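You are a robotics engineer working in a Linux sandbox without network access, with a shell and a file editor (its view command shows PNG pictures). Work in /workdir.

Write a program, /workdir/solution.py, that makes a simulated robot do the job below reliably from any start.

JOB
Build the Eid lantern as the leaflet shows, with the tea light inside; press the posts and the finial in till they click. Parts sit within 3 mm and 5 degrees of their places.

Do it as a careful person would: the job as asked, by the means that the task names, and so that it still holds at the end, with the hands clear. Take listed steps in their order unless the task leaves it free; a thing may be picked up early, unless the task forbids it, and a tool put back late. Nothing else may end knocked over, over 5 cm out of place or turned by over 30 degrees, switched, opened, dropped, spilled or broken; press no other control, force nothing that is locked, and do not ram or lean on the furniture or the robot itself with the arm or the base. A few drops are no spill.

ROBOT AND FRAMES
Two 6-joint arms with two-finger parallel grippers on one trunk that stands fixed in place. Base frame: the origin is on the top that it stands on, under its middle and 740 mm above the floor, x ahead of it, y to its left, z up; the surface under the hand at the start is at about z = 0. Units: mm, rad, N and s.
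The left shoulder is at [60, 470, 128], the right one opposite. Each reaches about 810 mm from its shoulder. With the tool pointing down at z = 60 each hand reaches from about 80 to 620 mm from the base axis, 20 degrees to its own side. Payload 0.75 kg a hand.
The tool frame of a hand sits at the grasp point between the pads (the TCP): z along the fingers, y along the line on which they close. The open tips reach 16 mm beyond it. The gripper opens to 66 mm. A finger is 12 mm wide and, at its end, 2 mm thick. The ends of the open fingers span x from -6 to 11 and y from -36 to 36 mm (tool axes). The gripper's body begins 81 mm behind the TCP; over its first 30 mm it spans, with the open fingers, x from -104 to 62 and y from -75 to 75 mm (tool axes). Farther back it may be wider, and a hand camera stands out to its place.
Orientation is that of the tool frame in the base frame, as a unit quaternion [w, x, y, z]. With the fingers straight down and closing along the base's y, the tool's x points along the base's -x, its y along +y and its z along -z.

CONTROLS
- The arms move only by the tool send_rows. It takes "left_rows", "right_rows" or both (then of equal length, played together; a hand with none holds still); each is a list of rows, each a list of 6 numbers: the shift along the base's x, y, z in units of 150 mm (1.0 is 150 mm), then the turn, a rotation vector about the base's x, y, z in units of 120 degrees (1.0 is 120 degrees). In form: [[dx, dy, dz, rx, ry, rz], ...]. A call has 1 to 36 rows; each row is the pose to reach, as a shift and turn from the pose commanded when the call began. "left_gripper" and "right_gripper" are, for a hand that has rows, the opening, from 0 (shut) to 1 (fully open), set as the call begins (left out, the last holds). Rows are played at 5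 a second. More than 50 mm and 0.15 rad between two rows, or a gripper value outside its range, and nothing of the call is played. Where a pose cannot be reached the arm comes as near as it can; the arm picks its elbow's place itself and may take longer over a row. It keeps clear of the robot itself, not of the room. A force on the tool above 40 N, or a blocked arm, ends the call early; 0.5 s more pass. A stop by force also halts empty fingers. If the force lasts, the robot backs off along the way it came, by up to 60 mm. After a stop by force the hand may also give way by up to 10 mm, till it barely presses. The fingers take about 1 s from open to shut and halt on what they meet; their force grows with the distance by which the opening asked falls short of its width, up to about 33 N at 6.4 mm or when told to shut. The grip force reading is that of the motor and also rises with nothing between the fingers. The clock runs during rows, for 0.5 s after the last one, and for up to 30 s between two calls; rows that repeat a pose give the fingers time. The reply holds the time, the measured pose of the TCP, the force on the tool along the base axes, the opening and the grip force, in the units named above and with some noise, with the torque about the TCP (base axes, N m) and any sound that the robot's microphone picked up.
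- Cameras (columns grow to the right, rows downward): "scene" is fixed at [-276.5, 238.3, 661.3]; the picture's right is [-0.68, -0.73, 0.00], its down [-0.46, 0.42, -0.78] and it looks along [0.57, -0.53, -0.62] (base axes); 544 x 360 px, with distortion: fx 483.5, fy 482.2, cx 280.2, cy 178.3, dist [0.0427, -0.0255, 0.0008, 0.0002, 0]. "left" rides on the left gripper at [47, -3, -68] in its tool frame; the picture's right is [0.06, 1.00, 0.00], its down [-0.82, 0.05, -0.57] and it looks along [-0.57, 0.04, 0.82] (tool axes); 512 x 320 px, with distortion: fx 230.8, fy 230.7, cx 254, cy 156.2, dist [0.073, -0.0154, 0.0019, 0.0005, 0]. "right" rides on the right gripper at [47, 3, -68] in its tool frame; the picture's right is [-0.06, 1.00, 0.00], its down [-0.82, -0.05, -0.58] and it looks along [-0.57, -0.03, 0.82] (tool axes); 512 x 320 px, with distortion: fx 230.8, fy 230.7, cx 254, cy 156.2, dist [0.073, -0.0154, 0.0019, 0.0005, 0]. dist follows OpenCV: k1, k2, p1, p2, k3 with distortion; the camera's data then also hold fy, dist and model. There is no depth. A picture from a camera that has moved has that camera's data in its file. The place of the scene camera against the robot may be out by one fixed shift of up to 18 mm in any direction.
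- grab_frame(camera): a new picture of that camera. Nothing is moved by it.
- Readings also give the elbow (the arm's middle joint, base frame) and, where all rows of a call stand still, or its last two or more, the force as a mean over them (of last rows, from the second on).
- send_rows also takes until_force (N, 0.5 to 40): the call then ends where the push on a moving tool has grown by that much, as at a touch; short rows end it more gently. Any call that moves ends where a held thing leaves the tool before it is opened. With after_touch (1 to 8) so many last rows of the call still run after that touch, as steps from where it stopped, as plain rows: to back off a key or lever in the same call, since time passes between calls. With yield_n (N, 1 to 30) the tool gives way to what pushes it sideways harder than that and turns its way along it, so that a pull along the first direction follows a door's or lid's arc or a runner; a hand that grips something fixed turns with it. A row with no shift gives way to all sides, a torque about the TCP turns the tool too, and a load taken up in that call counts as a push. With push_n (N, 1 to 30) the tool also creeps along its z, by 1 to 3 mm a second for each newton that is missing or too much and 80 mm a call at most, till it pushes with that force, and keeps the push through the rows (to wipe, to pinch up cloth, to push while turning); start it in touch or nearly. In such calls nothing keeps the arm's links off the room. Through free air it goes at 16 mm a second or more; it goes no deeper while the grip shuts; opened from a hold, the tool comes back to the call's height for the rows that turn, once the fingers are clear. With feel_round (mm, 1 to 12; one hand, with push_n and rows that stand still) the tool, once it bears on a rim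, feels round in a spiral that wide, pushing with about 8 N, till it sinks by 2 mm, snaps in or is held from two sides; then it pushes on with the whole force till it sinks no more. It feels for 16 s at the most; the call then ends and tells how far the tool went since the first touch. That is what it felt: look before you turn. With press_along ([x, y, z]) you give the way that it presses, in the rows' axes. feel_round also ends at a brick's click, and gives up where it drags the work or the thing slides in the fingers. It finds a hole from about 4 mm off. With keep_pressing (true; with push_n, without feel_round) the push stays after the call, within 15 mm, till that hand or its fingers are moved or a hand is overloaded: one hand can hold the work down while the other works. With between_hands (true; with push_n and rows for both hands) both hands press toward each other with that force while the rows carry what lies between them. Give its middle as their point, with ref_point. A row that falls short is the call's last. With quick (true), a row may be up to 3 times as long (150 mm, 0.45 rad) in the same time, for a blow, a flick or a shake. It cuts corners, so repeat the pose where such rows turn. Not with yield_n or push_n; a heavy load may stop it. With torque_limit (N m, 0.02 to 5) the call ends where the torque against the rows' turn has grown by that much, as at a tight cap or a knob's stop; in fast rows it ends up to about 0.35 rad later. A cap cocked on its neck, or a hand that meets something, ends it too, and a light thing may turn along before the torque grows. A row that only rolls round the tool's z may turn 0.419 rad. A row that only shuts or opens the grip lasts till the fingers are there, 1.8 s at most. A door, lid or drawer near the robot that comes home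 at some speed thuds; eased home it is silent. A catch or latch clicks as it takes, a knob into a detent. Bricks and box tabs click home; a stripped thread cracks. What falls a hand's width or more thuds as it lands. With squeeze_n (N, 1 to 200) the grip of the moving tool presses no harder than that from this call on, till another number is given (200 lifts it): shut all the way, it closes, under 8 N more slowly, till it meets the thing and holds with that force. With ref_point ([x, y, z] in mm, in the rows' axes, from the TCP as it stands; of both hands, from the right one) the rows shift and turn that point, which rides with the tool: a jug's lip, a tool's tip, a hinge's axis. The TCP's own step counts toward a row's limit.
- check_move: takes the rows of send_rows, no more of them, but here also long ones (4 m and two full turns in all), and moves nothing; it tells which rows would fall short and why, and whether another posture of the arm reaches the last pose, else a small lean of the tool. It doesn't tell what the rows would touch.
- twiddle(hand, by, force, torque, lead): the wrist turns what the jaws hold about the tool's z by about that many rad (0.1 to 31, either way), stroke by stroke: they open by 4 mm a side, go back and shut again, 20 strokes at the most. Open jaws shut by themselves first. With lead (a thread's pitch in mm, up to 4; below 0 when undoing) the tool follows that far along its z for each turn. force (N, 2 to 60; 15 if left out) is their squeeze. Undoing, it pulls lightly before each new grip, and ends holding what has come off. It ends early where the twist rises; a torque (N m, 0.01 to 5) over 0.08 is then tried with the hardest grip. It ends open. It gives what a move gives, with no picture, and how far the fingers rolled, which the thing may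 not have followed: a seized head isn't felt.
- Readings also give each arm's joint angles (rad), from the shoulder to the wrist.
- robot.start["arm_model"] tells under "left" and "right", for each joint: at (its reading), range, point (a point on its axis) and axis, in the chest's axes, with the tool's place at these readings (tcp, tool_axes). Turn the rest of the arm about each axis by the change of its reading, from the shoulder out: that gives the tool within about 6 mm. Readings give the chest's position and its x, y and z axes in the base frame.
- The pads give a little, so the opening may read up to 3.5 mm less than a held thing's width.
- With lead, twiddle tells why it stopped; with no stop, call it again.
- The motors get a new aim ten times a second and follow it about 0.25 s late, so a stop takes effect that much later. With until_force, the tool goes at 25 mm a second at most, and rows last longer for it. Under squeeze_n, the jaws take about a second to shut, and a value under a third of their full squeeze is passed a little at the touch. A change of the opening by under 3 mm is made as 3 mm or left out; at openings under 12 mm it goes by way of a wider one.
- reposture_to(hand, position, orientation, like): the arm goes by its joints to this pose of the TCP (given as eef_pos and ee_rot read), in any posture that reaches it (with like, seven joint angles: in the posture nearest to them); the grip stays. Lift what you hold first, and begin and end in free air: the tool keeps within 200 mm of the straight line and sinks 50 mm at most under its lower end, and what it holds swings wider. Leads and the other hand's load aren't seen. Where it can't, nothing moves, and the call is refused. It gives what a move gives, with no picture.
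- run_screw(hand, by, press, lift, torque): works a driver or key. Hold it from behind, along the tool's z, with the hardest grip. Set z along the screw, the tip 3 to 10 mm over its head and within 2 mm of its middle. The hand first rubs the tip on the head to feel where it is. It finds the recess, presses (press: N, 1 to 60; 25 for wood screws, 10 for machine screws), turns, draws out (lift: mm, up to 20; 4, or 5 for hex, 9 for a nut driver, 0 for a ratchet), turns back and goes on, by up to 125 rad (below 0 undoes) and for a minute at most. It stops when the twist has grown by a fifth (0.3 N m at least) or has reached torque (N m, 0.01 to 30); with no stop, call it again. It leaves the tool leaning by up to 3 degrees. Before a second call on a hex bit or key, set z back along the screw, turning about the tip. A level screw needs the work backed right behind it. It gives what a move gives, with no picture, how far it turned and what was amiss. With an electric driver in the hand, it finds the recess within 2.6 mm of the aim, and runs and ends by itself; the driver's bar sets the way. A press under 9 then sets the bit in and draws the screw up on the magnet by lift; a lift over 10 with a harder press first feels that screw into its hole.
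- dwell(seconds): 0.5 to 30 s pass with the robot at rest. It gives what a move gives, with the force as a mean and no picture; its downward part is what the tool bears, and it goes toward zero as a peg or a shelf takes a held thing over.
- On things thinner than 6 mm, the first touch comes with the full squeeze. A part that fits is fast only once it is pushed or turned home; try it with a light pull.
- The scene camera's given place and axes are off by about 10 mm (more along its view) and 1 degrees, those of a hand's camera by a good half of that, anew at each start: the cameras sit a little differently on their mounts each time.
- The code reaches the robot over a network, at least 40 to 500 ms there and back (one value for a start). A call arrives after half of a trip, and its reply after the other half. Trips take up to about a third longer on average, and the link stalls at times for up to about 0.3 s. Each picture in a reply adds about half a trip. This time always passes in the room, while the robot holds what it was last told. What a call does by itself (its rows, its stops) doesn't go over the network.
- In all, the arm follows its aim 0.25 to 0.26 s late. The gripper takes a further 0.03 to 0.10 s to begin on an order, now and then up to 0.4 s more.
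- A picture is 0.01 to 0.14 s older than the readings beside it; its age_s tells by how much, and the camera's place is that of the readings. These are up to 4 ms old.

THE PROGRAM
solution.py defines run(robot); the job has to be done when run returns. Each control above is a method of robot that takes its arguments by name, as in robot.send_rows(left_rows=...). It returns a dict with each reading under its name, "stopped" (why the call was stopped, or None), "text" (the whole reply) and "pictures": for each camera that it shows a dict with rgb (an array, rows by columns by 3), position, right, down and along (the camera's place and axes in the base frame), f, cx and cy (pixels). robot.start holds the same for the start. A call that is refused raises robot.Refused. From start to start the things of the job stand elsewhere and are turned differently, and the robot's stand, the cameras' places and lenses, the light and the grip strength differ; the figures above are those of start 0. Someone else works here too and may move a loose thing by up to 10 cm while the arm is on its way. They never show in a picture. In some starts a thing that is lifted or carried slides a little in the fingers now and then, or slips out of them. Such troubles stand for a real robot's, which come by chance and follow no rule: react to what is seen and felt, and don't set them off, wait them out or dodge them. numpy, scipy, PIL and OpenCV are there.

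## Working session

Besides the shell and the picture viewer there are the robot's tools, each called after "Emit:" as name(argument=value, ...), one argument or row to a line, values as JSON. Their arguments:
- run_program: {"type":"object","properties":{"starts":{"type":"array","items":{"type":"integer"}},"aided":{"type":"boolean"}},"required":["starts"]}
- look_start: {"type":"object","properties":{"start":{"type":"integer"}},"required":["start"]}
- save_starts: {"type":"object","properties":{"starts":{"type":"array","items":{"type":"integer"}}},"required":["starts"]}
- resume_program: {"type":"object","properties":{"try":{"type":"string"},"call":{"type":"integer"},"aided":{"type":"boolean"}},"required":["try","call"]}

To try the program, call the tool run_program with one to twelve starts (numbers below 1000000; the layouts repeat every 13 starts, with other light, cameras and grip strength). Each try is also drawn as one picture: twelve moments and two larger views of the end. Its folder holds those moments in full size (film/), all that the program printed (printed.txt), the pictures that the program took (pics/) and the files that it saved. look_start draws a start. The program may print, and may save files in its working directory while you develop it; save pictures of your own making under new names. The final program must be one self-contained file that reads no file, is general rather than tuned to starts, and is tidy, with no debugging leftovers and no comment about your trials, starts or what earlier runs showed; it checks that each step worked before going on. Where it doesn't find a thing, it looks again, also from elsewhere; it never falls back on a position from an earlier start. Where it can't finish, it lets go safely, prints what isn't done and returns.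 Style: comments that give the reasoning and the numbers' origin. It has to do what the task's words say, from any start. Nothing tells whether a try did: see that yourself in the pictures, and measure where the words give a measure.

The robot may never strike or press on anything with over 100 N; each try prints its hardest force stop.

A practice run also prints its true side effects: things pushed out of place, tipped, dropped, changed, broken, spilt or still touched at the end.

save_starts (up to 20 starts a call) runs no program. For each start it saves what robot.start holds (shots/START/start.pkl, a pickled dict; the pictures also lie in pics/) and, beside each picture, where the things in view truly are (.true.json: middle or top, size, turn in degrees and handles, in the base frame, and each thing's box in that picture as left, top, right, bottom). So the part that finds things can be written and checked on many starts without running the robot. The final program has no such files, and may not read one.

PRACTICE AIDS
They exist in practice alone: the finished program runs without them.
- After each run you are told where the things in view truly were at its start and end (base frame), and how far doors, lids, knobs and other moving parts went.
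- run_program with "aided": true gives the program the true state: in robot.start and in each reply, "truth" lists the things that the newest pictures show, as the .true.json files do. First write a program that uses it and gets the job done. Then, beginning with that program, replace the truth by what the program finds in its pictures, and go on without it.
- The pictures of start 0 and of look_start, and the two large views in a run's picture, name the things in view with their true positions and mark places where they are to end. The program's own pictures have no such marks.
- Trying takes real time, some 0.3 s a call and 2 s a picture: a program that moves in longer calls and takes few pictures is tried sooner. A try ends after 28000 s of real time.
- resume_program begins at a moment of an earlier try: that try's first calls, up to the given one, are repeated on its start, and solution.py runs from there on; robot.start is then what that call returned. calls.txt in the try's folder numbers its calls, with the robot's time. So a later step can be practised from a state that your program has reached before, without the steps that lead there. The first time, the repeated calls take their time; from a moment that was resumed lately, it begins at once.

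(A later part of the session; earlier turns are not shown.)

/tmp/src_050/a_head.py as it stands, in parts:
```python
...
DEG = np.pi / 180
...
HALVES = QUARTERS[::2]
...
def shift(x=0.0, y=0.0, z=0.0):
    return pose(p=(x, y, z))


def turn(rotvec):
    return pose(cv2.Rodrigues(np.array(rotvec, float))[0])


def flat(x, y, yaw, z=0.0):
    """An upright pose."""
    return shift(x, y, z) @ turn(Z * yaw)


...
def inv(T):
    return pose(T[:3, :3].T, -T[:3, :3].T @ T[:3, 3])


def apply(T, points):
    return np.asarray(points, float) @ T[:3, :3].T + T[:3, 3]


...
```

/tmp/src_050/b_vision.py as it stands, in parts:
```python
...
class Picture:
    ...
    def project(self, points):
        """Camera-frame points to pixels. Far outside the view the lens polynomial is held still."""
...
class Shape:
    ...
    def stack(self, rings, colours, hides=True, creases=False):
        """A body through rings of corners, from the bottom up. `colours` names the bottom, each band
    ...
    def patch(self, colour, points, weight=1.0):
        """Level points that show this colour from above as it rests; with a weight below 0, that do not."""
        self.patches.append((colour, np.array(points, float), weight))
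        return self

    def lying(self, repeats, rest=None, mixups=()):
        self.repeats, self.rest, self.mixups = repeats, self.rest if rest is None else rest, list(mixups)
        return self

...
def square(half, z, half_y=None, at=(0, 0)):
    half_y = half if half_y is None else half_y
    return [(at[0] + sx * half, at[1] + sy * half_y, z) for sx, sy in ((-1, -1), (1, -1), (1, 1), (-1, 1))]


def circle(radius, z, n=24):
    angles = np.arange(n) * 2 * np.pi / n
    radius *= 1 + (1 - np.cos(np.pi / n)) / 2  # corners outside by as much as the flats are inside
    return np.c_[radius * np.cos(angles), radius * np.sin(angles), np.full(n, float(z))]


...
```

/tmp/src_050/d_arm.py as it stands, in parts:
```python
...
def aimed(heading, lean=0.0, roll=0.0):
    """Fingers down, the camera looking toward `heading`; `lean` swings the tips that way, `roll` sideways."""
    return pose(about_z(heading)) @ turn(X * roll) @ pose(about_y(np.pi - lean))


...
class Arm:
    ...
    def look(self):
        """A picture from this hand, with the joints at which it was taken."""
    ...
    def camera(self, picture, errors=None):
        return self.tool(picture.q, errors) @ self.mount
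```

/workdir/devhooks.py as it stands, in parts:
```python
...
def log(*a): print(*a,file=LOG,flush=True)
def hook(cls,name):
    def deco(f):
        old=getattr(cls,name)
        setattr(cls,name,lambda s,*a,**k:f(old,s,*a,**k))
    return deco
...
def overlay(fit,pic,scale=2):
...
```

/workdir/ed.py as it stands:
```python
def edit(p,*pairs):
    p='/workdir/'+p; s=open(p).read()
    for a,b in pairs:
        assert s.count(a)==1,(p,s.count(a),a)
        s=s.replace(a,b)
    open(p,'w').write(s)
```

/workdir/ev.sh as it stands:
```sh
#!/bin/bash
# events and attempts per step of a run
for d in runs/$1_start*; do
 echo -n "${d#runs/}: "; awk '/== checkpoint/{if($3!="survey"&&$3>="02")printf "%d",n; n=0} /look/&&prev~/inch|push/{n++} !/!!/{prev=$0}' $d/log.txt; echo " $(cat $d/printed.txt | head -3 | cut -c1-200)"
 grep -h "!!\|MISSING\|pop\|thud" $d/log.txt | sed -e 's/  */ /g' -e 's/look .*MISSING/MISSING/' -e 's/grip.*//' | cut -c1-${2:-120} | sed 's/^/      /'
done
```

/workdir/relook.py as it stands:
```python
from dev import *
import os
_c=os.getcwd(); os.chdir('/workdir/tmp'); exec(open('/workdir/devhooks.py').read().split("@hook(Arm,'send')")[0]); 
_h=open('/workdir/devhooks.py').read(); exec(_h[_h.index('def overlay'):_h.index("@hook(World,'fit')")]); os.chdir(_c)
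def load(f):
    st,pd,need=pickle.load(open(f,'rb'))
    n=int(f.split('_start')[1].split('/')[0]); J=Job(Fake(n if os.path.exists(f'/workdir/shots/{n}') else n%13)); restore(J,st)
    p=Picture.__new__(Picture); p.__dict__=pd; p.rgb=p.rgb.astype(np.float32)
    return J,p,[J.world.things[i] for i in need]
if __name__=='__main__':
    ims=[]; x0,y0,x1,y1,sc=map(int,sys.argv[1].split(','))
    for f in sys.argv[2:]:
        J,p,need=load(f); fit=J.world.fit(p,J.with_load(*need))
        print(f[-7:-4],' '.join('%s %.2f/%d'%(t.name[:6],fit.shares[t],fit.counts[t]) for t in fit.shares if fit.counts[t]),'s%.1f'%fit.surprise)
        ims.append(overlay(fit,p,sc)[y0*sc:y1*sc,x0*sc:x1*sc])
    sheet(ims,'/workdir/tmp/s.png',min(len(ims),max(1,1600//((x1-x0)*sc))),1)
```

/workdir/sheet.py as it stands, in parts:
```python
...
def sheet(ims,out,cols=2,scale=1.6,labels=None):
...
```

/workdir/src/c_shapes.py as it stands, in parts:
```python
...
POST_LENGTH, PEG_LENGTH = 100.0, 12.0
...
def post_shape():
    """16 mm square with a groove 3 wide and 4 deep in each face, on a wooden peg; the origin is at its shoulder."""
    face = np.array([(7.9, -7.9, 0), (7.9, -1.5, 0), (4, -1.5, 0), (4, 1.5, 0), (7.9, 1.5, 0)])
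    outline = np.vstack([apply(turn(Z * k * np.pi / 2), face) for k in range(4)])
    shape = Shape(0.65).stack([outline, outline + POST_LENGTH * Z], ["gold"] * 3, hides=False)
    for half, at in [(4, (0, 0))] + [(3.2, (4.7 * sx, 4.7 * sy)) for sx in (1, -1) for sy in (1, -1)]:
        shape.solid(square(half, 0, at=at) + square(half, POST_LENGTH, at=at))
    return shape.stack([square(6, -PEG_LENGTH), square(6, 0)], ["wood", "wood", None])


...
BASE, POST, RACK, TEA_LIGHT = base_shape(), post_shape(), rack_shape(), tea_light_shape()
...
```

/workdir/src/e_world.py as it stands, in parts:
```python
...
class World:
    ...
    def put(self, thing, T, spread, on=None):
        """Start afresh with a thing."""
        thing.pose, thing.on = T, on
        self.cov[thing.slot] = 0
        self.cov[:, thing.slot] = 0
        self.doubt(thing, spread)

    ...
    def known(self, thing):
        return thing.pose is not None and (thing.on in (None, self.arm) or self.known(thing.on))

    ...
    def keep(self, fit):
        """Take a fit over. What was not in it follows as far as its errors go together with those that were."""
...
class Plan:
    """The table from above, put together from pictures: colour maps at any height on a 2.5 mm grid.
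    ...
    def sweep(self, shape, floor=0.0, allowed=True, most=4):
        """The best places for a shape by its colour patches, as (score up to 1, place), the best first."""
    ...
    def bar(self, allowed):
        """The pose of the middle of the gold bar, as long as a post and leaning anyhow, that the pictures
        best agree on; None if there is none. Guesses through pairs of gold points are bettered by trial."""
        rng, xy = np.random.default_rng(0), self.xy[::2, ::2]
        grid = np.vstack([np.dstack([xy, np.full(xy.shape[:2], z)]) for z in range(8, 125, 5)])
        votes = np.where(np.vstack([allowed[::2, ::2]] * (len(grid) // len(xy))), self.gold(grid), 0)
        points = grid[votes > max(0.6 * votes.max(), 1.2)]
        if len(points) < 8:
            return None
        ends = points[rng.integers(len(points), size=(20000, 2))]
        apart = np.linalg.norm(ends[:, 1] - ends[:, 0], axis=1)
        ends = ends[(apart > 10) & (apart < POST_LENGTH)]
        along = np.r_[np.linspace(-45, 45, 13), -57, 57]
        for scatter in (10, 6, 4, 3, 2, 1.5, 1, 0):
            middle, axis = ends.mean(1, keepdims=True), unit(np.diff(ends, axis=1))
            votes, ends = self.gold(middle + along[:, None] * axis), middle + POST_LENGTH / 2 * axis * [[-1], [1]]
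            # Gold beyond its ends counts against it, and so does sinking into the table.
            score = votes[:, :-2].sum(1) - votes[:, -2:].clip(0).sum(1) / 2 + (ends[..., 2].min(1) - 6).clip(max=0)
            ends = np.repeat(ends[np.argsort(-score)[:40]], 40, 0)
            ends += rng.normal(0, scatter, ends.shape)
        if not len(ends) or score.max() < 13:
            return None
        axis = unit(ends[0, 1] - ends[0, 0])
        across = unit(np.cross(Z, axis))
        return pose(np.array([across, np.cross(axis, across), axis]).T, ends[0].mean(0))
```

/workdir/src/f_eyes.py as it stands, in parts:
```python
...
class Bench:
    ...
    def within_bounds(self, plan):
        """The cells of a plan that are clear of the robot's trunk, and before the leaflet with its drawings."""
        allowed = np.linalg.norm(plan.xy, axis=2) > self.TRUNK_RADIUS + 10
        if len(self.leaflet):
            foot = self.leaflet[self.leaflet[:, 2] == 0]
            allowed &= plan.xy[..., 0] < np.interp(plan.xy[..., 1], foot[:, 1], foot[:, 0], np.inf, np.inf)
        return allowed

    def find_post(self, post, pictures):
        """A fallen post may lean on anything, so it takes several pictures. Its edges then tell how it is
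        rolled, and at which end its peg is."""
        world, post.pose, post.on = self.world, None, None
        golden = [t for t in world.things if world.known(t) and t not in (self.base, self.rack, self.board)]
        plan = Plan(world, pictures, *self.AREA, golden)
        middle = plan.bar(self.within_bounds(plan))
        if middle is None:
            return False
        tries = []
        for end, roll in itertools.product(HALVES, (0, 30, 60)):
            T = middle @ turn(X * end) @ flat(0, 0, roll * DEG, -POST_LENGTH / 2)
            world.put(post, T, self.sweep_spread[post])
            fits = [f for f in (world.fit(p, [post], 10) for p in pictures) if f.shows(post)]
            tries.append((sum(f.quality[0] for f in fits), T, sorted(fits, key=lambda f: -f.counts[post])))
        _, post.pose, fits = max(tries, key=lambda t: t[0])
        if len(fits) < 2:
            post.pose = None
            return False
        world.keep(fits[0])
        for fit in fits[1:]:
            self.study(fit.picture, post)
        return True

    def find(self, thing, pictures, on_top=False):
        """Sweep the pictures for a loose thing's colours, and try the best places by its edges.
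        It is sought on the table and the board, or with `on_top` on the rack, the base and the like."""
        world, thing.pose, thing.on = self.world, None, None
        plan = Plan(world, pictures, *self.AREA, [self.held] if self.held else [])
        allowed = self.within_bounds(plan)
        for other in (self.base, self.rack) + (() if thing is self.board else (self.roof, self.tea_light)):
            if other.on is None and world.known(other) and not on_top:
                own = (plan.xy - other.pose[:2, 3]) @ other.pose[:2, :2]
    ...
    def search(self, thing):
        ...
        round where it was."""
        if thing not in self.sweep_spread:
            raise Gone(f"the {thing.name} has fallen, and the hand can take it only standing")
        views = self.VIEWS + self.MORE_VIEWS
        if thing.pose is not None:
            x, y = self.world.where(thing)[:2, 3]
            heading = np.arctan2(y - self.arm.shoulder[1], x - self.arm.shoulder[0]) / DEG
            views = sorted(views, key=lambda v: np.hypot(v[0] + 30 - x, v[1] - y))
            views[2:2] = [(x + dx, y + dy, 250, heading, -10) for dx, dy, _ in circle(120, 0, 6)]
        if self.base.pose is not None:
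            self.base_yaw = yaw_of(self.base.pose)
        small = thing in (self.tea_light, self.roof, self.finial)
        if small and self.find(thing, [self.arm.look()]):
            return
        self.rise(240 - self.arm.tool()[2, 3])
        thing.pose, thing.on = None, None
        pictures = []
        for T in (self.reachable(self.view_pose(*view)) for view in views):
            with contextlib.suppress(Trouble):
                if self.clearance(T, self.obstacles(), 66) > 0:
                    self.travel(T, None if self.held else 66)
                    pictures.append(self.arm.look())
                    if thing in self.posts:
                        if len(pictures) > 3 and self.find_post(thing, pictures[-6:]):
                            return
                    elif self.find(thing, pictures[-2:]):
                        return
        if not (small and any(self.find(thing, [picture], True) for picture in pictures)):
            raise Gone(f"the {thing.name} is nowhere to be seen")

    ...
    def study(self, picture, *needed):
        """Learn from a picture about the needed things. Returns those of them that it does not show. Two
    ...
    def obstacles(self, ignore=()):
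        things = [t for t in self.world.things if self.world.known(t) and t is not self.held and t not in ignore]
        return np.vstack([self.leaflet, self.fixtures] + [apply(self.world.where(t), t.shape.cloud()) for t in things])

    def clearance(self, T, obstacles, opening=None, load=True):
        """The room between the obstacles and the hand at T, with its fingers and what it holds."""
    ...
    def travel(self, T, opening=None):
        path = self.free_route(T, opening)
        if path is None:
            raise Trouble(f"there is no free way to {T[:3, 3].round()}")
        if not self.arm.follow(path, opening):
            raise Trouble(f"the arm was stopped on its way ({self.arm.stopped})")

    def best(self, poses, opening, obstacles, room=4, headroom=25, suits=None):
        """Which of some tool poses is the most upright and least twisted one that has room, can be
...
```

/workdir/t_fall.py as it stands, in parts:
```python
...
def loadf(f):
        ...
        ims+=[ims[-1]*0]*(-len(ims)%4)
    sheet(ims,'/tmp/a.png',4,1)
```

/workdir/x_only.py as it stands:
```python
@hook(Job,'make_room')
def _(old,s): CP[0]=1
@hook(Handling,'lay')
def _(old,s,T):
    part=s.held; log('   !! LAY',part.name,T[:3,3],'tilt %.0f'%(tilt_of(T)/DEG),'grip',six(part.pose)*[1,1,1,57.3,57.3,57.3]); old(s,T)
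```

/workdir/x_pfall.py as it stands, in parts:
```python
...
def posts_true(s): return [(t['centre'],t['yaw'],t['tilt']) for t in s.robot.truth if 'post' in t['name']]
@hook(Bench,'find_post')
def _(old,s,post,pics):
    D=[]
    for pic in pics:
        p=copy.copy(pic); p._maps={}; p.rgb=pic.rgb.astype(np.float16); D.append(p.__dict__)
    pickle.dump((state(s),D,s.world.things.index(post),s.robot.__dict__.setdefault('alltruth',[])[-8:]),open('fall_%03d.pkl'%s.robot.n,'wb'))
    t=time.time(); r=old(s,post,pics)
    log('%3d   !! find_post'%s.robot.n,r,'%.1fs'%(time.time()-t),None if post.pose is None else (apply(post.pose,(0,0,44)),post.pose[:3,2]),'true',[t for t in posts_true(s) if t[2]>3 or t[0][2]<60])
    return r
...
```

```bash
cd /workdir; cat > /tmp/e.py <<'E'
from ed import edit
import re
s=open('/workdir/src/f_eyes.py').read()
a=s.index('    def find_post('); b=s.index('    def find(self')
s=s[:a]+'''    def close_ups(self, point):
        """Up to four pictures of a point from different sides, 230 mm off, with it just beyond the fingertips."""
        heading, pictures = np.arctan2(*(point - self.arm.shoulder)[1::-1]), []
        for lean, roll in ((-20, 0), (-5, 28), (15, 0), (-5, -28), (20, -25), (20, 25), (35, 0), (40, 25), (40, -25)):
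            T = shift(*point) @ aimed(heading, lean * DEG, roll * DEG) @ shift(32, 0, -148)
            if len(pictures) < 4 and self.clearance(T, self.obstacles(), 66) > 15:
                with contextlib.suppress(Trouble):
                    self.travel(T, 66)
                    pictures.append(self.arm.look())
        return pictures

    def find_post(self, post, pictures):
        """A fallen post may lean on anything. So a streak of gold that no known thing explains is looked at
        from several sides. Its edges then tell how it is rolled, and at which end its peg is."""
        world, post.pose, post.on = self.world, None, None
        golden = [t for t in world.things if world.known(t) and t not in (self.base, self.rack, self.board)]
        plan = Plan(world, pictures, *self.AREA, golden)
        allowed = self.within_bounds(plan)
        score, place = plan.sweep(POST, 0, allowed, 1)[0]
        if score < 0.35:
            return False
        pictures = self.close_ups(place[:3, 3] + 25 * Z)
        middle = Plan(world, pictures, *self.AREA, golden).bar(allowed) if len(pictures) > 1 else None
        if middle is None:
            return False
        tries = []
        for end, roll in itertools.product(HALVES, (0, 30, 60)):
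            T = middle @ turn(X * end) @ flat(0, 0, roll * DEG, -POST_LENGTH / 2)
            world.put(post, T, self.sweep_spread[post])
            fits = [f for f in (world.fit(p, [post], 10) for p in pictures) if f.shows(post)]
            tries.append((sum(f.quality[0] for f in fits), T, sorted(fits, key=lambda f: -f.counts[post])))
        _, post.pose, fits = max(tries, key=lambda t: t[0])
        if len(fits) < 2:
            post.pose = None
            return False
        world.keep(fits[0])
        for fit in fits[1:]:
            self.study(fit.picture, post)
        return True

'''+s[b:]
open('/workdir/src/f_eyes.py','w').write(s)
edit('src/f_eyes.py',
('''                    if thing in self.posts:
                        if len(pictures) > 3 and self.find_post(thing, pictures[-6:]):
                            return
                    elif self.find(thing, pictures[-2:]):
''','''                    if self.find_post(thing, pictures[-1:]) if thing in self.posts else self.find(thing, pictures[-2:]):
'''),
('''            views[2:2] = [(x + dx, y + dy, 250, heading, -10) for dx, dy, _ in circle(120, 0, 6)]
''','''            # The robot's own trunk is in the way of views nearer than 100 mm.
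            views[2:2] = [(max(x + dx, 100), y + dy, 250, heading, -10) for dx, dy, _ in circle(120, 0, 6)]
'''))
edit('src/c_shapes.py',
('''    return shape.stack([square(6, -PEG''','''    shape.patch("gold", [(x, y, 25) for x in range(-30, 31, 5) for y in (-4, 0, 4)]).lying(np.pi)
    return shape.stack([square(6, -PEG'''))
edit('src/e_world.py',
('''votes[:, -2:].clip(0).sum(1) / 2 +''','''2 * votes[:, -2:].clip(0).sum(1) +'''),
('''np.r_[np.linspace(-45, 45, 13), -57, 57]''','''np.r_[np.linspace(-46, 46, 13), -60, 60]'''))
E
PYTHONPATH=. python3 /tmp/e.py
cat > t_rough.py <<'E'
from t_fall import *
for f in sorted(glob.glob('runs/051_start*/fall_*.pkl'))[::3]:
    J,P,post,true=loadf(f); W=J.world; post.pose=post.on=None; out=[]
    for p in P:
        plan=Plan(W,[p],*J.AREA,[t for t in W.things if W.known(t) and t not in (J.base,J.rack,J.board)])
        sc,T=plan.sweep(POST,0,J.within_bounds(plan),1)[0]
        out.append('%.2f/%3.0f'%(sc,np.linalg.norm(T[:2,3]-true['centre'][:2]) if true else -1))
    print(f[9:],*out)
E
python3 t_rough.py
```

```text
start77/fall_037.pkl 0.40/ 27 0.75/ 24 0.30/ 85 0.30/654
start77/fall_129.pkl 0.72/  5 0.62/ 15 0.30/253 0.30/260
start77/fall_186.pkl 0.73/ 24 0.74/  2 0.30/584 0.75/ 24
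start77/fall_295.pkl 0.41/ 14 0.33/340 0.30/342 0.30/110
start77/fall_301.pkl 0.33/340 0.30/342 0.30/110 0.42/ 43 0.72/ 11 0.71/ 12
start77/fall_431.pkl 0.71/ 15 0.66/  8 0.67/  8 0.31/ 41
start77/fall_589.pkl 0.54/ 14 0.46/ 10 0.30/670 0.30/670
start77/fall_599.pkl 0.46/ 10 0.30/670 0.30/670 0.30/670 0.30/242 0.30/207
start77/fall_605.pkl 0.30/670 0.30/242 0.30/207 0.77/ 17 0.30/670 0.30/670
start78/fall_106.pkl 0.82/ 23 0.71/ 19 0.30/615 0.30/615
start78/fall_123.pkl 0.73/ 19 0.74/ 19 0.30/615 0.30/615
start78/fall_189.pkl 0.72/  5 0.80/  5 0.34/282 0.30/473
start78/fall_248.pkl 0.75/ 12 0.77/  8 0.45/160 0.42/162
start78/fall_269.pkl 0.62/  9 0.72/ 12 0.43/147 0.41/150 0.78/ 12 0.78/ 10
start78/fall_301.pkl 0.74/ 12 0.72/ 14 0.42/139 0.42/133 0.73/ 21 0.73/161
start79/fall_067.pkl 0.82/ 12 0.74/ 16 0.30/ 62 0.30/720
start79/fall_282.pkl 0.72/  5 0.31/129 0.31/151 0.30/656
start80/fall_047.pkl 0.73/ 21 0.70/  7 0.30/653 0.30/653
start80/fall_087.pkl 0.77/  5 0.74/ 22 0.30/681 0.30/681
start80/fall_274.pkl 0.74/ 12 0.70/  9 0.30/642 0.30/642
start80/fall_306.pkl 0.74/ 27 0.72/ 13 0.30/642 0.30/642
start80/fall_343.pkl 0.75/ 29 0.71/ 11 0.30/642 0.30/642
start80/fall_377.pkl 0.73/ 27 0.73/ 13 0.30/207 0.30/642
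start80/fall_398.pkl 0.75/ 18 0.30/642 0.30/642 0.30/642 0.51/ 20
start80/fall_427.pkl 0.72/ 10 0.78/ 14 0.30/642 0.30/642
start80/fall_464.pkl 0.71/  9 0.77/ 11 0.30/642 0.30/642
start80/fall_496.pkl 0.71/  9 0.75/ 11 0.30/642 0.30/642
```

```bash
cd /workdir; cat > /tmp/e.py <<'E'
from ed import edit
edit('src/f_eyes.py',
('''        if score < 0.35:
''','''        # A post in full view scores 0.7, and what is not seen 0.3.
        if score < 0.45:
'''))
edit('x_pfall.py',
('''@hook(Bench,'find_post')
def _(old,s,post,pics):
    D=[]
''','''@hook(Bench,'close_ups')
def _(old,s,point):
    pics=old(s,point); post=[p for p in s.posts if p.pose is None][0]; log('   close-ups',point,len(pics))
    D=[]
'''),
('''    t=time.time(); r=old(s,post,pics)
    log(''','''    return pics
@hook(Bench,'find_post')
def _(old,s,post,pics):
    t=time.time(); n=s.robot.n; r=old(s,post,pics)
    if s.robot.n>n: log('''))
E
PYTHONPATH=. python3 /tmp/e.py; ./build.sh x_all.py x_pfall.py x_only.py
```

```text
2280 solution.py
```

Emit:
run_program(
  starts=[77,78,80,81],
  aided=true,
)

```text
start 77: the program ran to its end; ended at 584 s after 438 calls; force stops 0; side effects: none; picture: runs/052_start77/film.png
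truly, at the start (base frame, mm): lantern base middle [284.0, -191.0, 11.0], turned 174.0 degrees; green lantern panel middle [417.0, -26.0, 57.0], turned -101.0 degrees; purple lantern panel middle [384.0, -19.0, 57.0], turned -101.0 degrees; purple lantern panel middle [317.0, -6.0, 57.0], turned -101.0 degrees; green lantern panel middle [350.0, -12.0, 57.0], turned -101.0 degrees; battery tea light middle [93.0, -231.0, 18.0], turned -60.0 degrees; lantern roof middle [327.0, -416.0, 39.0], turned -116.0 degrees; lantern post middle [219.0, 42.0, 65.0], turned -101.0 degrees; lantern post middle [208.0, -13.0, 65.0], turned -101.0 degrees; lantern post middle [273.0, 31.0, 65.0], turned -101.0 degrees; lantern post middle [262.0, -23.0, 65.0], turned -101.0 degrees; crescent finial middle [392.0, -231.0, 9.0], turned 143.0 degrees; green t-shirt middle [254.0, 258.0, 23.0], its own corners (two of the hem, then the upper outer ends) [[165.0, 238.0, 2.0], [235.0, 179.0, 15.0], [309.0, 170.0, 11.0], [219.0, 359.0, 1.0]], the middle of its top edge [361.0, 225.0, 14.0], 24% lying open; lantern parts board middle [311.0, -391.0, 10.0], turned -88.0 degrees; lantern leaflet middle [569.0, -170.0, 133.0], turned -90.0 degrees
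truly, at the end (base frame, mm): lantern base middle [282.0, -194.0, 11.0], turned 173.0 degrees; green lantern panel middle [416.0, -26.0, 56.0], turned -101.0 degrees; purple lantern panel middle [383.0, -19.0, 56.0], turned -101.0 degrees; purple lantern panel middle [317.0, -6.0, 57.0], turned -101.0 degrees; green lantern panel middle [350.0, -13.0, 57.0], turned -101.0 degrees; battery tea light middle [93.0, -231.0, 18.0], turned -60.0 degrees; lantern roof middle [327.0, -416.0, 39.0], turned -116.0 degrees; lantern post middle [219.0, 41.0, 65.0], turned -101.0 degrees; lantern post middle [294.0, -102.0, 8.0], turned 116.0 degrees; lantern post middle [318.0, -241.0, 62.0], turned -96.0 degrees; lantern post middle [328.0, -158.0, 62.0], turned -97.0 degrees; crescent finial middle [392.0, -231.0, 9.0], turned 143.0 degrees; lantern parts rack middle [307.0, -4.0, 11.0], turned -101.0 degrees; green t-shirt middle [254.0, 258.0, 23.0], its own corners (two of the hem, then the upper outer ends) [[165.0, 238.0, 2.0], [235.0, 179.0, 15.0], [309.0, 170.0, 11.0], [219.0, 359.0, 1.0]], the middle of its top edge [361.0, 225.0, 14.0], 24% lying open; lantern parts board middle [311.0, -391.0, 10.0], turned -88.0 degrees; lantern leaflet middle [569.0, -170.0, 133.0], turned -90.0 degrees
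Stopped: the post does not stay in its place. Not in place: post, post.

start 78: the program ran to its end; ended at 524 s after 303 calls; force stops 0; side effects: none; picture: runs/052_start78/film.png
truly, at the start (base frame, mm): lantern base middle [360.0, -145.0, 11.0], turned -20.0 degrees; green lantern panel middle [330.0, 8.0, 57.0], turned -94.0 degrees; purple lantern panel middle [296.0, 11.0, 57.0], turned -94.0 degrees; purple lantern panel middle [228.0, 16.0, 57.0], turned -94.0 degrees; green lantern panel middle [262.0, 14.0, 57.0], turned -94.0 degrees; battery tea light middle [132.0, -168.0, 18.0], turned -154.0 degrees; lantern roof middle [305.0, -445.0, 37.0], turned -145.0 degrees; lantern post middle [125.0, 53.0, 65.0], turned -94.0 degrees; lantern post middle [121.0, -3.0, 65.0], turned -94.0 degrees; lantern post middle [180.0, 48.0, 65.0], turned -94.0 degrees; lantern post middle [176.0, -8.0, 65.0], turned -94.0 degrees; crescent finial middle [378.0, -265.0, 9.0], turned 87.0 degrees; lantern parts board middle [282.0, -347.0, 10.0], turned -95.0 degrees; green t-shirt middle [254.0, 258.0, 23.0], its own corners (two of the hem, then the upper outer ends) [[165.0, 238.0, 2.0], [235.0, 179.0, 15.0], [309.0, 170.0, 11.0], [219.0, 359.0, 1.0]], the middle of its top edge [361.0, 225.0, 14.0], 24% lying open; lantern leaflet middle [569.0, -170.0, 133.0], turned -90.0 degrees
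truly, at the end (base frame, mm): lantern base middle [355.0, -148.0, 11.0], turned -22.0 degrees; green lantern panel middle [329.0, 8.0, 56.0], turned -94.0 degrees; purple lantern panel middle [295.0, 11.0, 56.0], turned -94.0 degrees; purple lantern panel middle [228.0, 15.0, 57.0], turned -94.0 degrees; green lantern panel middle [262.0, 13.0, 57.0], turned -94.0 degrees; battery tea light middle [132.0, -168.0, 18.0], turned -154.0 degrees; lantern roof middle [305.0, -445.0, 37.0], turned -145.0 degrees; lantern post middle [300.0, -172.0, 62.0], turned -112.0 degrees; lantern post middle [332.0, -94.0, 62.0], turned -22.0 degrees; lantern post middle [378.0, -203.0, 62.0], turned -111.0 degrees; lantern post middle [410.0, -125.0, 62.0], turned -112.0 degrees; crescent finial middle [378.0, -265.0, 9.0], turned 87.0 degrees; green t-shirt middle [254.0, 258.0, 23.0], its own corners (two of the hem, then the upper outer ends) [[165.0, 238.0, 2.0], [235.0, 179.0, 15.0], [309.0, 170.0, 11.0], [219.0, 359.0, 1.0]], the middle of its top edge [361.0, 225.0, 14.0], 24% lying open; lantern parts board middle [282.0, -347.0, 10.0], turned -95.0 degrees; lantern leaflet middle [569.0, -170.0, 133.0], turned -90.0 degrees; lantern parts rack middle [218.0, 16.0, 11.0], turned -94.0 degrees
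The lantern is built.

start 80: the program ran to its end; ended at 728 s after 362 calls; force stops 0; side effects: none; picture: runs/052_start80/film.png
truly, at the start (base frame, mm): lantern base middle [330.0, -213.0, 11.0], turned 171.0 degrees; green lantern panel middle [420.0, 38.0, 57.0], turned -67.0 degrees; purple lantern panel middle [389.0, 25.0, 57.0], turned -67.0 degrees; purple lantern panel middle [326.0, -2.0, 57.0], turned -67.0 degrees; green lantern panel middle [357.0, 11.0, 57.0], turned -67.0 degrees; battery tea light middle [229.0, -354.0, 26.0], turned -151.0 degrees; lantern roof middle [423.0, -448.0, 39.0], turned 1.0 degrees; lantern post middle [218.0, -18.0, 65.0], turned -67.0 degrees; lantern post middle [240.0, -69.0, 65.0], turned -67.0 degrees; lantern post middle [269.0, 4.0, 65.0], turned -67.0 degrees; lantern post middle [291.0, -48.0, 65.0], turned -67.0 degrees; crescent finial middle [151.0, -272.0, 9.0], turned 148.0 degrees; lantern parts board middle [322.0, -439.0, 10.0], turned -98.0 degrees; green t-shirt middle [304.0, 208.0, 23.0], its own corners (two of the hem, then the upper outer ends) [[215.0, 188.0, 2.0], [285.0, 129.0, 15.0], [359.0, 120.0, 11.0], [269.0, 309.0, 1.0]], the middle of its top edge [411.0, 175.0, 14.0], 24% lying open; lantern leaflet middle [619.0, -220.0, 133.0], turned -90.0 degrees
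truly, at the end (base frame, mm): lantern base middle [327.0, -217.0, 11.0], turned 172.0 degrees; green lantern panel middle [415.0, 35.0, 56.0], turned -68.0 degrees; purple lantern panel middle [384.0, 22.0, 56.0], turned -68.0 degrees; purple lantern panel middle [321.0, -4.0, 56.0], turned -68.0 degrees; green lantern panel middle [352.0, 9.0, 56.0], turned -68.0 degrees; battery tea light middle [229.0, -354.0, 26.0], turned -151.0 degrees; lantern roof middle [424.0, -447.0, 39.0], turned 1.0 degrees; lantern post middle [214.0, -17.0, 65.0], turned -68.0 degrees; lantern post middle [314.0, -101.0, 16.0], turned 174.0 degrees; lantern post middle [363.0, -264.0, 62.0], turned -7.0 degrees; lantern post middle [374.0, -180.0, 62.0], turned -7.0 degrees; crescent finial middle [151.0, -272.0, 9.0], turned 148.0 degrees; lantern parts rack middle [312.0, -7.0, 11.0], turned -68.0 degrees; green t-shirt middle [304.0, 208.0, 23.0], its own corners (two of the hem, then the upper outer ends) [[215.0, 188.0, 2.0], [285.0, 129.0, 15.0], [359.0, 120.0, 11.0], [269.0, 309.0, 1.0]], the middle of its top edge [411.0, 175.0, 14.0], 24% lying open; lantern parts board middle [322.0, -439.0, 10.0], turned -98.0 degrees; lantern leaflet middle [619.0, -220.0, 133.0], turned -90.0 degrees
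Stopped: the hand finds no way to take the post. Not in place: post, post.

start 81: the program ran to its end; ended at 466 s after 300 calls; force stops 0; side effects: none; picture: runs/052_start81/film.png
truly, at the start (base frame, mm): lantern base middle [425.0, -204.0, 11.0], turned 83.0 degrees; green lantern panel middle [356.0, 36.0, 57.0], turned -66.0 degrees; purple lantern panel middle [325.0, 22.0, 57.0], turned -66.0 degrees; purple lantern panel middle [263.0, -6.0, 57.0], turned -66.0 degrees; green lantern panel middle [294.0, 8.0, 57.0], turned -66.0 degrees; battery tea light middle [200.0, -520.0, 18.0], turned -153.0 degrees; lantern roof middle [191.0, -316.0, 37.0], turned -117.0 degrees; lantern post middle [155.0, -24.0, 65.0], turned -66.0 degrees; lantern post middle [178.0, -75.0, 65.0], turned -66.0 degrees; lantern post middle [205.0, -1.0, 65.0], turned -66.0 degrees; lantern post middle [228.0, -52.0, 65.0], turned -66.0 degrees; crescent finial middle [311.0, -223.0, 9.0], turned -28.0 degrees; lantern parts rack middle [253.0, -10.0, 11.0], turned -66.0 degrees; green t-shirt middle [304.0, 208.0, 23.0], its own corners (two of the hem, then the upper outer ends) [[215.0, 188.0, 2.0], [285.0, 129.0, 15.0], [359.0, 120.0, 11.0], [269.0, 309.0, 1.0]], the middle of its top edge [411.0, 175.0, 14.0], 24% lying open; lantern parts board middle [289.0, -397.0, 10.0], turned -93.0 degrees; lantern leaflet middle [619.0, -220.0, 133.0], turned -90.0 degrees
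truly, at the end (base frame, mm): lantern base middle [422.0, -204.0, 11.0], turned 83.0 degrees; green lantern panel middle [355.0, 36.0, 56.0], turned -66.0 degrees; purple lantern panel middle [324.0, 22.0, 56.0], turned -66.0 degrees; purple lantern panel middle [263.0, -6.0, 56.0], turned -66.0 degrees; green lantern panel middle [293.0, 8.0, 56.0], turned -66.0 degrees; battery tea light middle [200.0, -520.0, 18.0], turned -153.0 degrees; lantern roof middle [191.0, -316.0, 37.0], turned -117.0 degrees; lantern post middle [376.0, -241.0, 62.0], turned -7.0 degrees; lantern post middle [386.0, -158.0, 62.0], turned -97.0 degrees; lantern post middle [459.0, -251.0, 62.0], turned 173.0 degrees; lantern post middle [469.0, -168.0, 62.0], turned -98.0 degrees; crescent finial middle [311.0, -223.0, 9.0], turned -28.0 degrees; lantern leaflet middle [619.0, -220.0, 133.0], turned -90.0 degrees; lantern parts board middle [289.0, -397.0, 10.0], turned -93.0 degrees; green t-shirt middle [304.0, 208.0, 23.0], its own corners (two of the hem, then the upper outer ends) [[215.0, 188.0, 2.0], [285.0, 129.0, 15.0], [359.0, 120.0, 11.0], [269.0, 309.0, 1.0]], the middle of its top edge [411.0, 175.0, 14.0], 24% lying open; lantern parts rack middle [254.0, -10.0, 11.0], turned -66.0 degrees
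The lantern is built.
```

```bash
cd /workdir; ./ev.sh 052 200 | grep -v "SLIDE\|thud\|SEARCH\|found post" | uniq | sed -e 's/array//g'
```

```text
052_start77: 122 Stopped: the post does not stay in its place. Not in place: post, post.
       !! DROP 3 6
       !! Trouble there is no free way to [345. -78. 175.]
       40 MISSING ['post'] -> tool [ 324.6 -195. 142.7]
       40 !! find_post True 13.8s (([310.84, -94.16, 53.74]), ([-0. , 0.01, 1. ])) true [([308.0, -92.0, 56.0], -100.0, 0)]
       42 MISSING ['post', 'post'] -> tool [308.6 -90.2 158.2]
       !! Trouble the hand cannot reach [270. 37. 136.]
       !! DROP 1 6
      138 MISSING ['post'] -> tool [210.7 -15.5 148.5]
      140 MISSING ['post'] -> tool [211.9 -11.7 193.3]
      140 MISSING ['post'] -> tool [211.9 -11.7 193.2]
      142 MISSING ['post'] -> tool [211.4 -11.4 154.7]
      142 MISSING ['post'] -> tool [211.4 -11.5 154.7]
      144 MISSING ['post'] -> tool [211.3 -11.6 196.4]
      144 MISSING ['post'] -> tool [211.3 -11.7 196.4]
      156 !! find_post True 11.3s (([ 213.22, -111.68, 11.06]), ([0.2 , 0.98, 0.06])) true [([215.0, -97.0, 11.0], 79.0, 93)]
       !! Trouble there is no free spot for the post
       !! LAY post [ 203.38 -112.39 8. ] tilt 90 
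       !! LAY post [ 180. -125. 12.] tilt 0 
      198 MISSING ['post', 'post'] -> tool [ 178.6 -122. 160.8]
      218 MISSING ['post'] 
      230 MISSING ['post'] -> tool [ 242.3 -157. 121.5]
      230 MISSING ['post'] -> tool [ 242.3 -157. 121.6]
       !! Lost the post is not where it was
      245 MISSING ['post'] 
      247 MISSING ['post'] 
      249 MISSING ['post'] 
      251 MISSING ['post'] 
      253 MISSING ['post'] 
      255 MISSING ['post'] 
      257 MISSING ['post'] 
       !! Trouble the post does not go into its place
       !! LAY post [ 183.36 -124. 1.78] tilt 0 
      259 MISSING ['post'] 
      278 MISSING ['post'] 
      280 MISSING ['post'] 
      282 MISSING ['post'] 
      284 MISSING ['post'] 
      286 MISSING ['post'] 
      288 MISSING ['post'] 
      290 MISSING ['post'] 
      292 MISSING ['post'] 
       !! Trouble the post does not go into its place
       !! LAY post [ 183.07 -122.73 0.85] tilt 0 
      294 MISSING ['post'] 
      313 MISSING ['post'] 
      317 MISSING ['post'] 
      319 MISSING ['post'] 
      321 MISSING ['post'] 
      323 MISSING ['post'] 
      325 MISSING ['post'] 
      327 MISSING ['post'] 
       !! Trouble the post does not go into its place
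       !! LAY post [ 183.18 -122.95 0.17] tilt 0 
      348 MISSING ['post'] 
      350 MISSING ['post'] 
      354 MISSING ['post'] 
      356 MISSING ['post'] 
      358 MISSING ['post'] 
      360 MISSING ['post'] 
      362 MISSING ['post'] 
       !! Trouble the post does not go into its place
       !! LAY post [ 182.73 -123.98 -0.26] tilt 0 
      364 MISSING ['post'] 
      383 MISSING ['post'] 
      385 MISSING ['post'] 
      387 MISSING ['post'] 
      389 MISSING ['post'] 
      391 MISSING ['post'] 
      393 MISSING ['post'] 
      395 MISSING ['post'] 
       !! Trouble the post does not go into its place
       !! LAY post [ 182.39 -126.06 -0.6 ] tilt 0 
      397 MISSING ['post'] 
      427 MISSING ['post'] 
      437 MISSING ['post'] -> tool [ 243.1 -147.5 161.7]
       !! Lost the post is not where it was
       !! Trouble the post does not stay in its place
052_start78: 1112 The lantern is built.
       !! DROP 17 21
       28 MISSING ['post'] -> tool [ 408.8 -108.8 153.2]
       28 MISSING ['post'] -> tool [ 408.7 -108.7 153. ]
       30 MISSING ['post'] -> tool [ 409.2 -108.1 189.6]
       30 MISSING ['post'] -> tool [ 409.3 -108.1 189.6]
       32 MISSING ['post'] -> tool [ 408.6 -108.2 150.4]
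       34 MISSING ['post'] -> tool [ 409.2 -105.6 189.7]
       34 MISSING ['post'] -> tool [ 409.2 -105.6 189.6]
       46 !! find_post True 15.1s (([ 448.6 , -111.52, 46.35]), ([0.88, 0.02, 0.47])) true [([454.0, -120.0, 48.0], -104.0, 61)]
       !! Trouble there is no free spot for the post
       !! LAY post [ 405.14 -496.23 8. ] tilt 90 
       !! LAY post [ 405. -500. 12.] tilt 0 
       !! DROP 20 21
      166 292.2 
       !! DROP 11 19
      178 !! find_post True 12.7s (([ 266.93, -107.65, 7.58]), ([-0.05, -1. , 0.01])) true [([273.0, -116.0, 8.0], -174.0, 90)]
       !! Trouble there is no free spot for the post
       !! LAY post [ 405.14 -496.23 8. ] tilt 90 
       !! LAY post [ 405. -500. 12.] tilt 0 
      255 454.2 !! LOST post held [-253.11 92.71 127.8 ] [-0.29 2.71 15.32] o0.0 stopped in row 7 (right hand): the held thing left the tool; the commanded pose is now the measured one 
052_start80: 110 Stopped: the hand finds no way to take the post. Not in place: post, post.
       !! DROP 8 10
       29 MISSING ['post'] -> tool [ 387.4 -177.9 151.8]
       29 MISSING ['post'] -> tool [ 387.3 -177.9 151.8]
       31 MISSING ['post'] -> tool [ 385.9 -176.5 192.2]
       31 MISSING ['post'] -> tool [ 386. -176.5 192.2]
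       33 MISSING ['post'] -> tool [ 386.5 -176.5 150.6]
       35 MISSING ['post'] -> tool [ 386.1 -175.7 190.8]
       !! Trouble there is no free way to [416. -70. 175.]
       47 !! find_post True 15.5s (([ 401.99, -102.62, 6.78]), ([ 0.15, 0.99, -0. ])) true [([394.0, -100.0, 8.0], -6.0, 90)]
       !! Trouble there is no free spot for the post
       !! LAY post [ 93.03 -116.34 8. ] tilt 90 
       !! LAY post [ 130. -125. 12.] tilt 0 
      125 254.1 
       !! DROP 13 20
      129 MISSING ['post'] -> tool [ 373.8 -264.4 149.6]
      131 MISSING ['post'] -> tool [ 374.7 -265. 190. ]
      133 MISSING ['post'] -> tool [ 375.1 -265.5 149. ]
      135 MISSING ['post'] -> tool [ 375.4 -265. 192.6]
      147 !! find_post True 12.9s (([ 368.19, -358.07, 7. ]), ([-0.98, 0.21, -0. ])) true [([363.0, -355.0, 8.0], -102.0, 90)]
       !! Trouble there is no free spot for the post
       !! LAY post [ 115.66 -127.1 8. ] tilt 90 
       !! LAY post [ 130. -125. 12.] tilt 0 
       !! DROP 10 10
      236 MISSING ['post'] -> tool [ 302.9 -164.9 149.9]
      238 MISSING ['post'] -> tool [ 304.1 -164.7 191.9]
      240 MISSING ['post'] -> tool [ 301.2 -163.8 149.6]
      242 MISSING ['post'] -> tool [ 301.2 -162.4 191.4]
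       !! Trouble there is no free way to [371. -92. 175.]
      254 MISSING ['post'] -> tool [ 265.1 -134.4 142.6]
      254 !! find_post True 17.7s (([360.94, -97.54, 26.48]), ([0.05, 1. , 0.04])) true [([355.0, -93.0, 18.0], -176.0, 78)]
       !! Trouble the hand finds no way to take the post
       !! SHOVE post [ 358.88 -141.44 24.51]
      256 MISSING ['post'] -> tool [398.9 -82.3 66.5]
       !! Trouble there is no free way to [334. -65. 175.]
      285 !! find_post True 13.8s (([ 321.29, -100.31, 15.35]), ([0.05, 0.99, 0.14])) true [([314.0, -101.0, 16.0], 174.0, 82)]
       !! Trouble the hand finds no way to take the post
       !! SHOVE post [ 319.06 -143.83 9.3 ]
       !! Trouble there is no free way to [331. -63. 175.]
      306 !! find_post True 11.8s (([322.16, -88.31, 16.81]), ([-0.05, -0.99, -0.13])) true [([314.0, -101.0, 16.0], 174.0, 82)]
       !! Trouble the hand finds no way to take the post
       !! SHOVE post [324.36 -44.76 22.7 ]
       !! Trouble there is no free way to [329. -78. 175.]
      319 MISSING ['post'] -> tool [ 316.6 -193.4 138.1]
      319 MISSING ['post'] -> tool [ 316.2 -193.7 137.8]
      319 !! find_post True 11.9s (([321.61, -91.14, 17.81]), ([ 0.15, 0.98, -0.14])) true [([314.0, -101.0, 16.0], 174.0, 82)]
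       !! Trouble the hand finds no way to take the post
       !! SHOVE post [ 314.83 -134.2 23.83]
       !! Trouble there is no free way to [331. -65. 175.]
      340 !! find_post True 12.7s (([ 321.75, -100.69, 15.43]), ([0.05, 0.99, 0.14])) true [([314.0, -101.0, 16.0], 174.0, 82)]
       !! Trouble the hand finds no way to take the post
       !! SHOVE post [ 319.56 -144.23 9.47]
       !! Trouble there is no free way to [331. -65. 175.]
      361 !! find_post True 12.1s (([ 322.32, -100.44, 15.05]), ([0.04, 0.99, 0.13])) true [([314.0, -101.0, 16.0], 174.0, 82)]
       !! Trouble the hand finds no way to take the post
052_start81: 1111 The lantern is built.
       !! DROP 4 20
       28 MISSING ['post'] -> tool [249.7 -55. 152.1]
       28 MISSING ['post'] -> tool [249.7 -55. 152. ]
       30 MISSING ['post'] -> tool [249.4 -52. 196.8]
       30 MISSING ['post'] -> tool [249.4 -52. 196.9]
       32 MISSING ['post'] -> tool [248.8 -53.3 151.1]
       32 MISSING ['post'] -> tool [248.8 -53.4 151. ]
       34 MISSING ['post'] -> tool [251. -48.9 198.3]
       76 125.3 
       !! DROP 18 29
       !! Trouble there is no free way to [388. -74. 175.]
       88 MISSING ['post'] -> tool [ 282.7 -117.2 143.5]
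       88 !! find_post True 12.7s (([368.42, -82.92, 12.81]), ([-0.83, 0.55, 0.09])) true [([350.0, -82.0, 12.0], -124.0, 85)]
       !! Trouble there is no free spot for the post
       !! LAY post [ 299.74 -152.68 8. ] tilt 90 
       !! LAY post [ 305. -150. 12.] tilt 0 
       !! DROP 7 8
      168 MISSING ['post'] -> tool [ 403.7 -156.7 149.6]
      168 MISSING ['post'] -> tool [ 403.7 -156.7 149.4]
      170 MISSING ['post'] -> tool [ 404.2 -156.2 187.9]
      170 MISSING ['post'] -> tool [ 404.2 -156.2 187.8]
      172 MISSING ['post'] -> tool [ 402.1 -156.4 146.8]
      174 MISSING ['post'] -> tool [ 403.4 -158.1 186.1]
      174 MISSING ['post'] -> tool [ 403.5 -158.1 186.1]
      179 MISSING ['post'] -> tool [ 389.5 -128.3 172.6]
      179 MISSING ['post'] -> tool [ 389.5 -128.3 172.7]
       !! Lost the post is not where it was
      182 MISSING ['post'] -> tool [ 403.7 -158. 156.5]
      184 MISSING ['post'] -> tool [ 402.8 -157.5 189.7]
      186 MISSING ['post'] -> tool [ 405.8 -157.3 152.4]
      188 MISSING ['post'] -> tool [ 407.5 -155.2 194.7]
       !! Trouble there is no free way to [417. -98. 175.]
      202 MISSING ['post'] -> tool [ 384.9 -207.9 141.9]
      202 !! find_post True 13.9s (([ 392.54, -132.05, 53.18]), ([-0., 0., 1.])) true [([375.0, -130.0, 56.0], -96.0, 0)]
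       !! DROP 8 18
      253 MISSING ['post'] -> tool [164.9 -71.7 159. ]
      253 !! find_post True 10.1s (([232.55, -83.94, 30.32]), ([-0.74, 0.56, 0.37])) true [([215.0, -83.0, 28.0], -131.0, 67)]
       !! LAY post [ 255. -150. 12.] tilt 0 
```

```bash
cd /workdir; cat > t_dir.py <<'E'
from t_fall import *
ims=[]
for f in sorted(glob.glob('runs/052_start*/fall_*.pkl')):
    J,P,post,true=loadf(f); W=J.world; post.pose=post.on=None
    plan=Plan(W,P,*J.AREA,[t for t in W.things if W.known(t) and t not in (J.base,J.rack,J.board)])
    M=plan.bar(J.within_bounds(plan))
    if M is None: print(f,'none'); continue
    out=[]; best={}
    for end in HALVES:
        for roll in (0,30,60):
            T=M@turn(X*end)@flat(0,0,roll*DEG,-50); W.put(post,T,J.sweep_spread[post])
            fits=[W.fit(p,[post],10) for p in P]; q=sum(f_.quality[0] for f_ in fits if f_.shows(post)); out.append('%.2f'%q)
            if q>best.get('q',-1): best=dict(q=q,fits=fits)
    print(f[9:],len(P),*out,M[:3,3],M[:3,2],true and (true['centre'],true['tilt']))
    row=[]
    for p,fit in zip(P,best['fits']):
        c=p.project(apply(inv(J.arm.camera(p)),M[:3,3])).astype(int); im=np.pad(overlay(fit,p,2),((200,200),(200,200),(0,0)))
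        x,y=np.clip(c*2+200,130,(1290,900)); row.append(im[y-125:y+125,x-125:x+125])
    ims+=row+[row[0]*0]*(4-len(row))
sheet(ims,'/tmp/a.png',8,1)
E
python3 t_dir.py
```

```text
start77/fall_040.pkl 4 0.80 0.51 0.75 0.83 0.39 0.55 [306.69 -93.66  57.09] [ 0.01 -0.09 -1.  ] ([308.0, -92.0, 56.0], 0)
start77/fall_156.pkl 4 1.90 1.67 1.32 1.91 1.06 1.67 [ 213.14 -104.29   11.64] [-0.19 -0.98 -0.03] ([215.0, -97.0, 11.0], 93)
start78/fall_046.pkl 4 0.89 1.14 1.18 0.88 1.20 0.74 [ 454.77 -110.92   46.91] [ 0.92 -0.02  0.39] ([454.0, -120.0, 48.0], 61)
start78/fall_178.pkl 4 1.20 1.12 1.23 1.32 1.22 1.43 [ 268.26 -113.73    9.87] [ 0.06  1.   -0.01] ([273.0, -116.0, 8.0], 90)
start80/fall_047.pkl 4 1.43 1.49 1.44 1.54 1.06 1.50 [405.54 -98.58  10.74] [ 0.17  0.98 -0.06] ([394.0, -100.0, 8.0], 90)
start80/fall_147.pkl 4 1.72 1.39 1.50 1.86 1.31 1.44 [ 362.5  -356.58   11.85] [ 0.99 -0.16  0.01] ([363.0, -355.0, 8.0], 90)
start80/fall_254.pkl 4 1.45 1.48 1.47 1.49 1.48 1.59 [363.56 -86.2   20.25] [-0.05 -1.    0.04] ([355.0, -93.0, 18.0], 78)
start80/fall_285.pkl 4 1.47 1.40 1.48 1.31 1.58 1.35 [323.05 -93.2   13.93] [0.04 0.99 0.15] ([314.0, -101.0, 16.0], 82)
start80/fall_306.pkl 4 1.04 1.33 1.54 1.26 1.27 1.45 [323.18 -92.44  13.51] [0.03 0.99 0.15] ([314.0, -101.0, 16.0], 82)
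start80/fall_319.pkl 4 0.94 1.54 1.14 1.11 1.19 1.55 [320.68 -89.15  21.63] [-0.14 -0.98  0.11] ([314.0, -101.0, 16.0], 82)
start80/fall_340.pkl 4 1.34 1.53 1.29 1.43 1.31 1.59 [323.1  -93.44  13.45] [-0.04 -0.99 -0.14] ([314.0, -101.0, 16.0], 82)
start80/fall_361.pkl 4 1.37 1.37 1.58 1.33 1.53 1.32 [324.3  -91.98  12.91] [0.06 0.99 0.13] ([314.0, -101.0, 16.0], 82)
start81/fall_088.pkl 4 1.84 1.31 1.65 1.79 1.59 1.59 [363.04 -77.04  12.36] [-0.81  0.59  0.09] ([350.0, -82.0, 12.0], 85)
start81/fall_202.pkl 4 0.53 1.50 0.55 1.13 0.88 1.66 [ 390.89 -137.84   57.79] [-0.01  0.07 -1.  ] ([375.0, -130.0, 56.0], 0)
start81/fall_253.pkl 4 1.51 1.14 1.37 1.00 1.10 1.08 [229.07 -76.65  23.74] [-0.78  0.6   0.18] ([215.0, -83.0, 28.0], 67)
```

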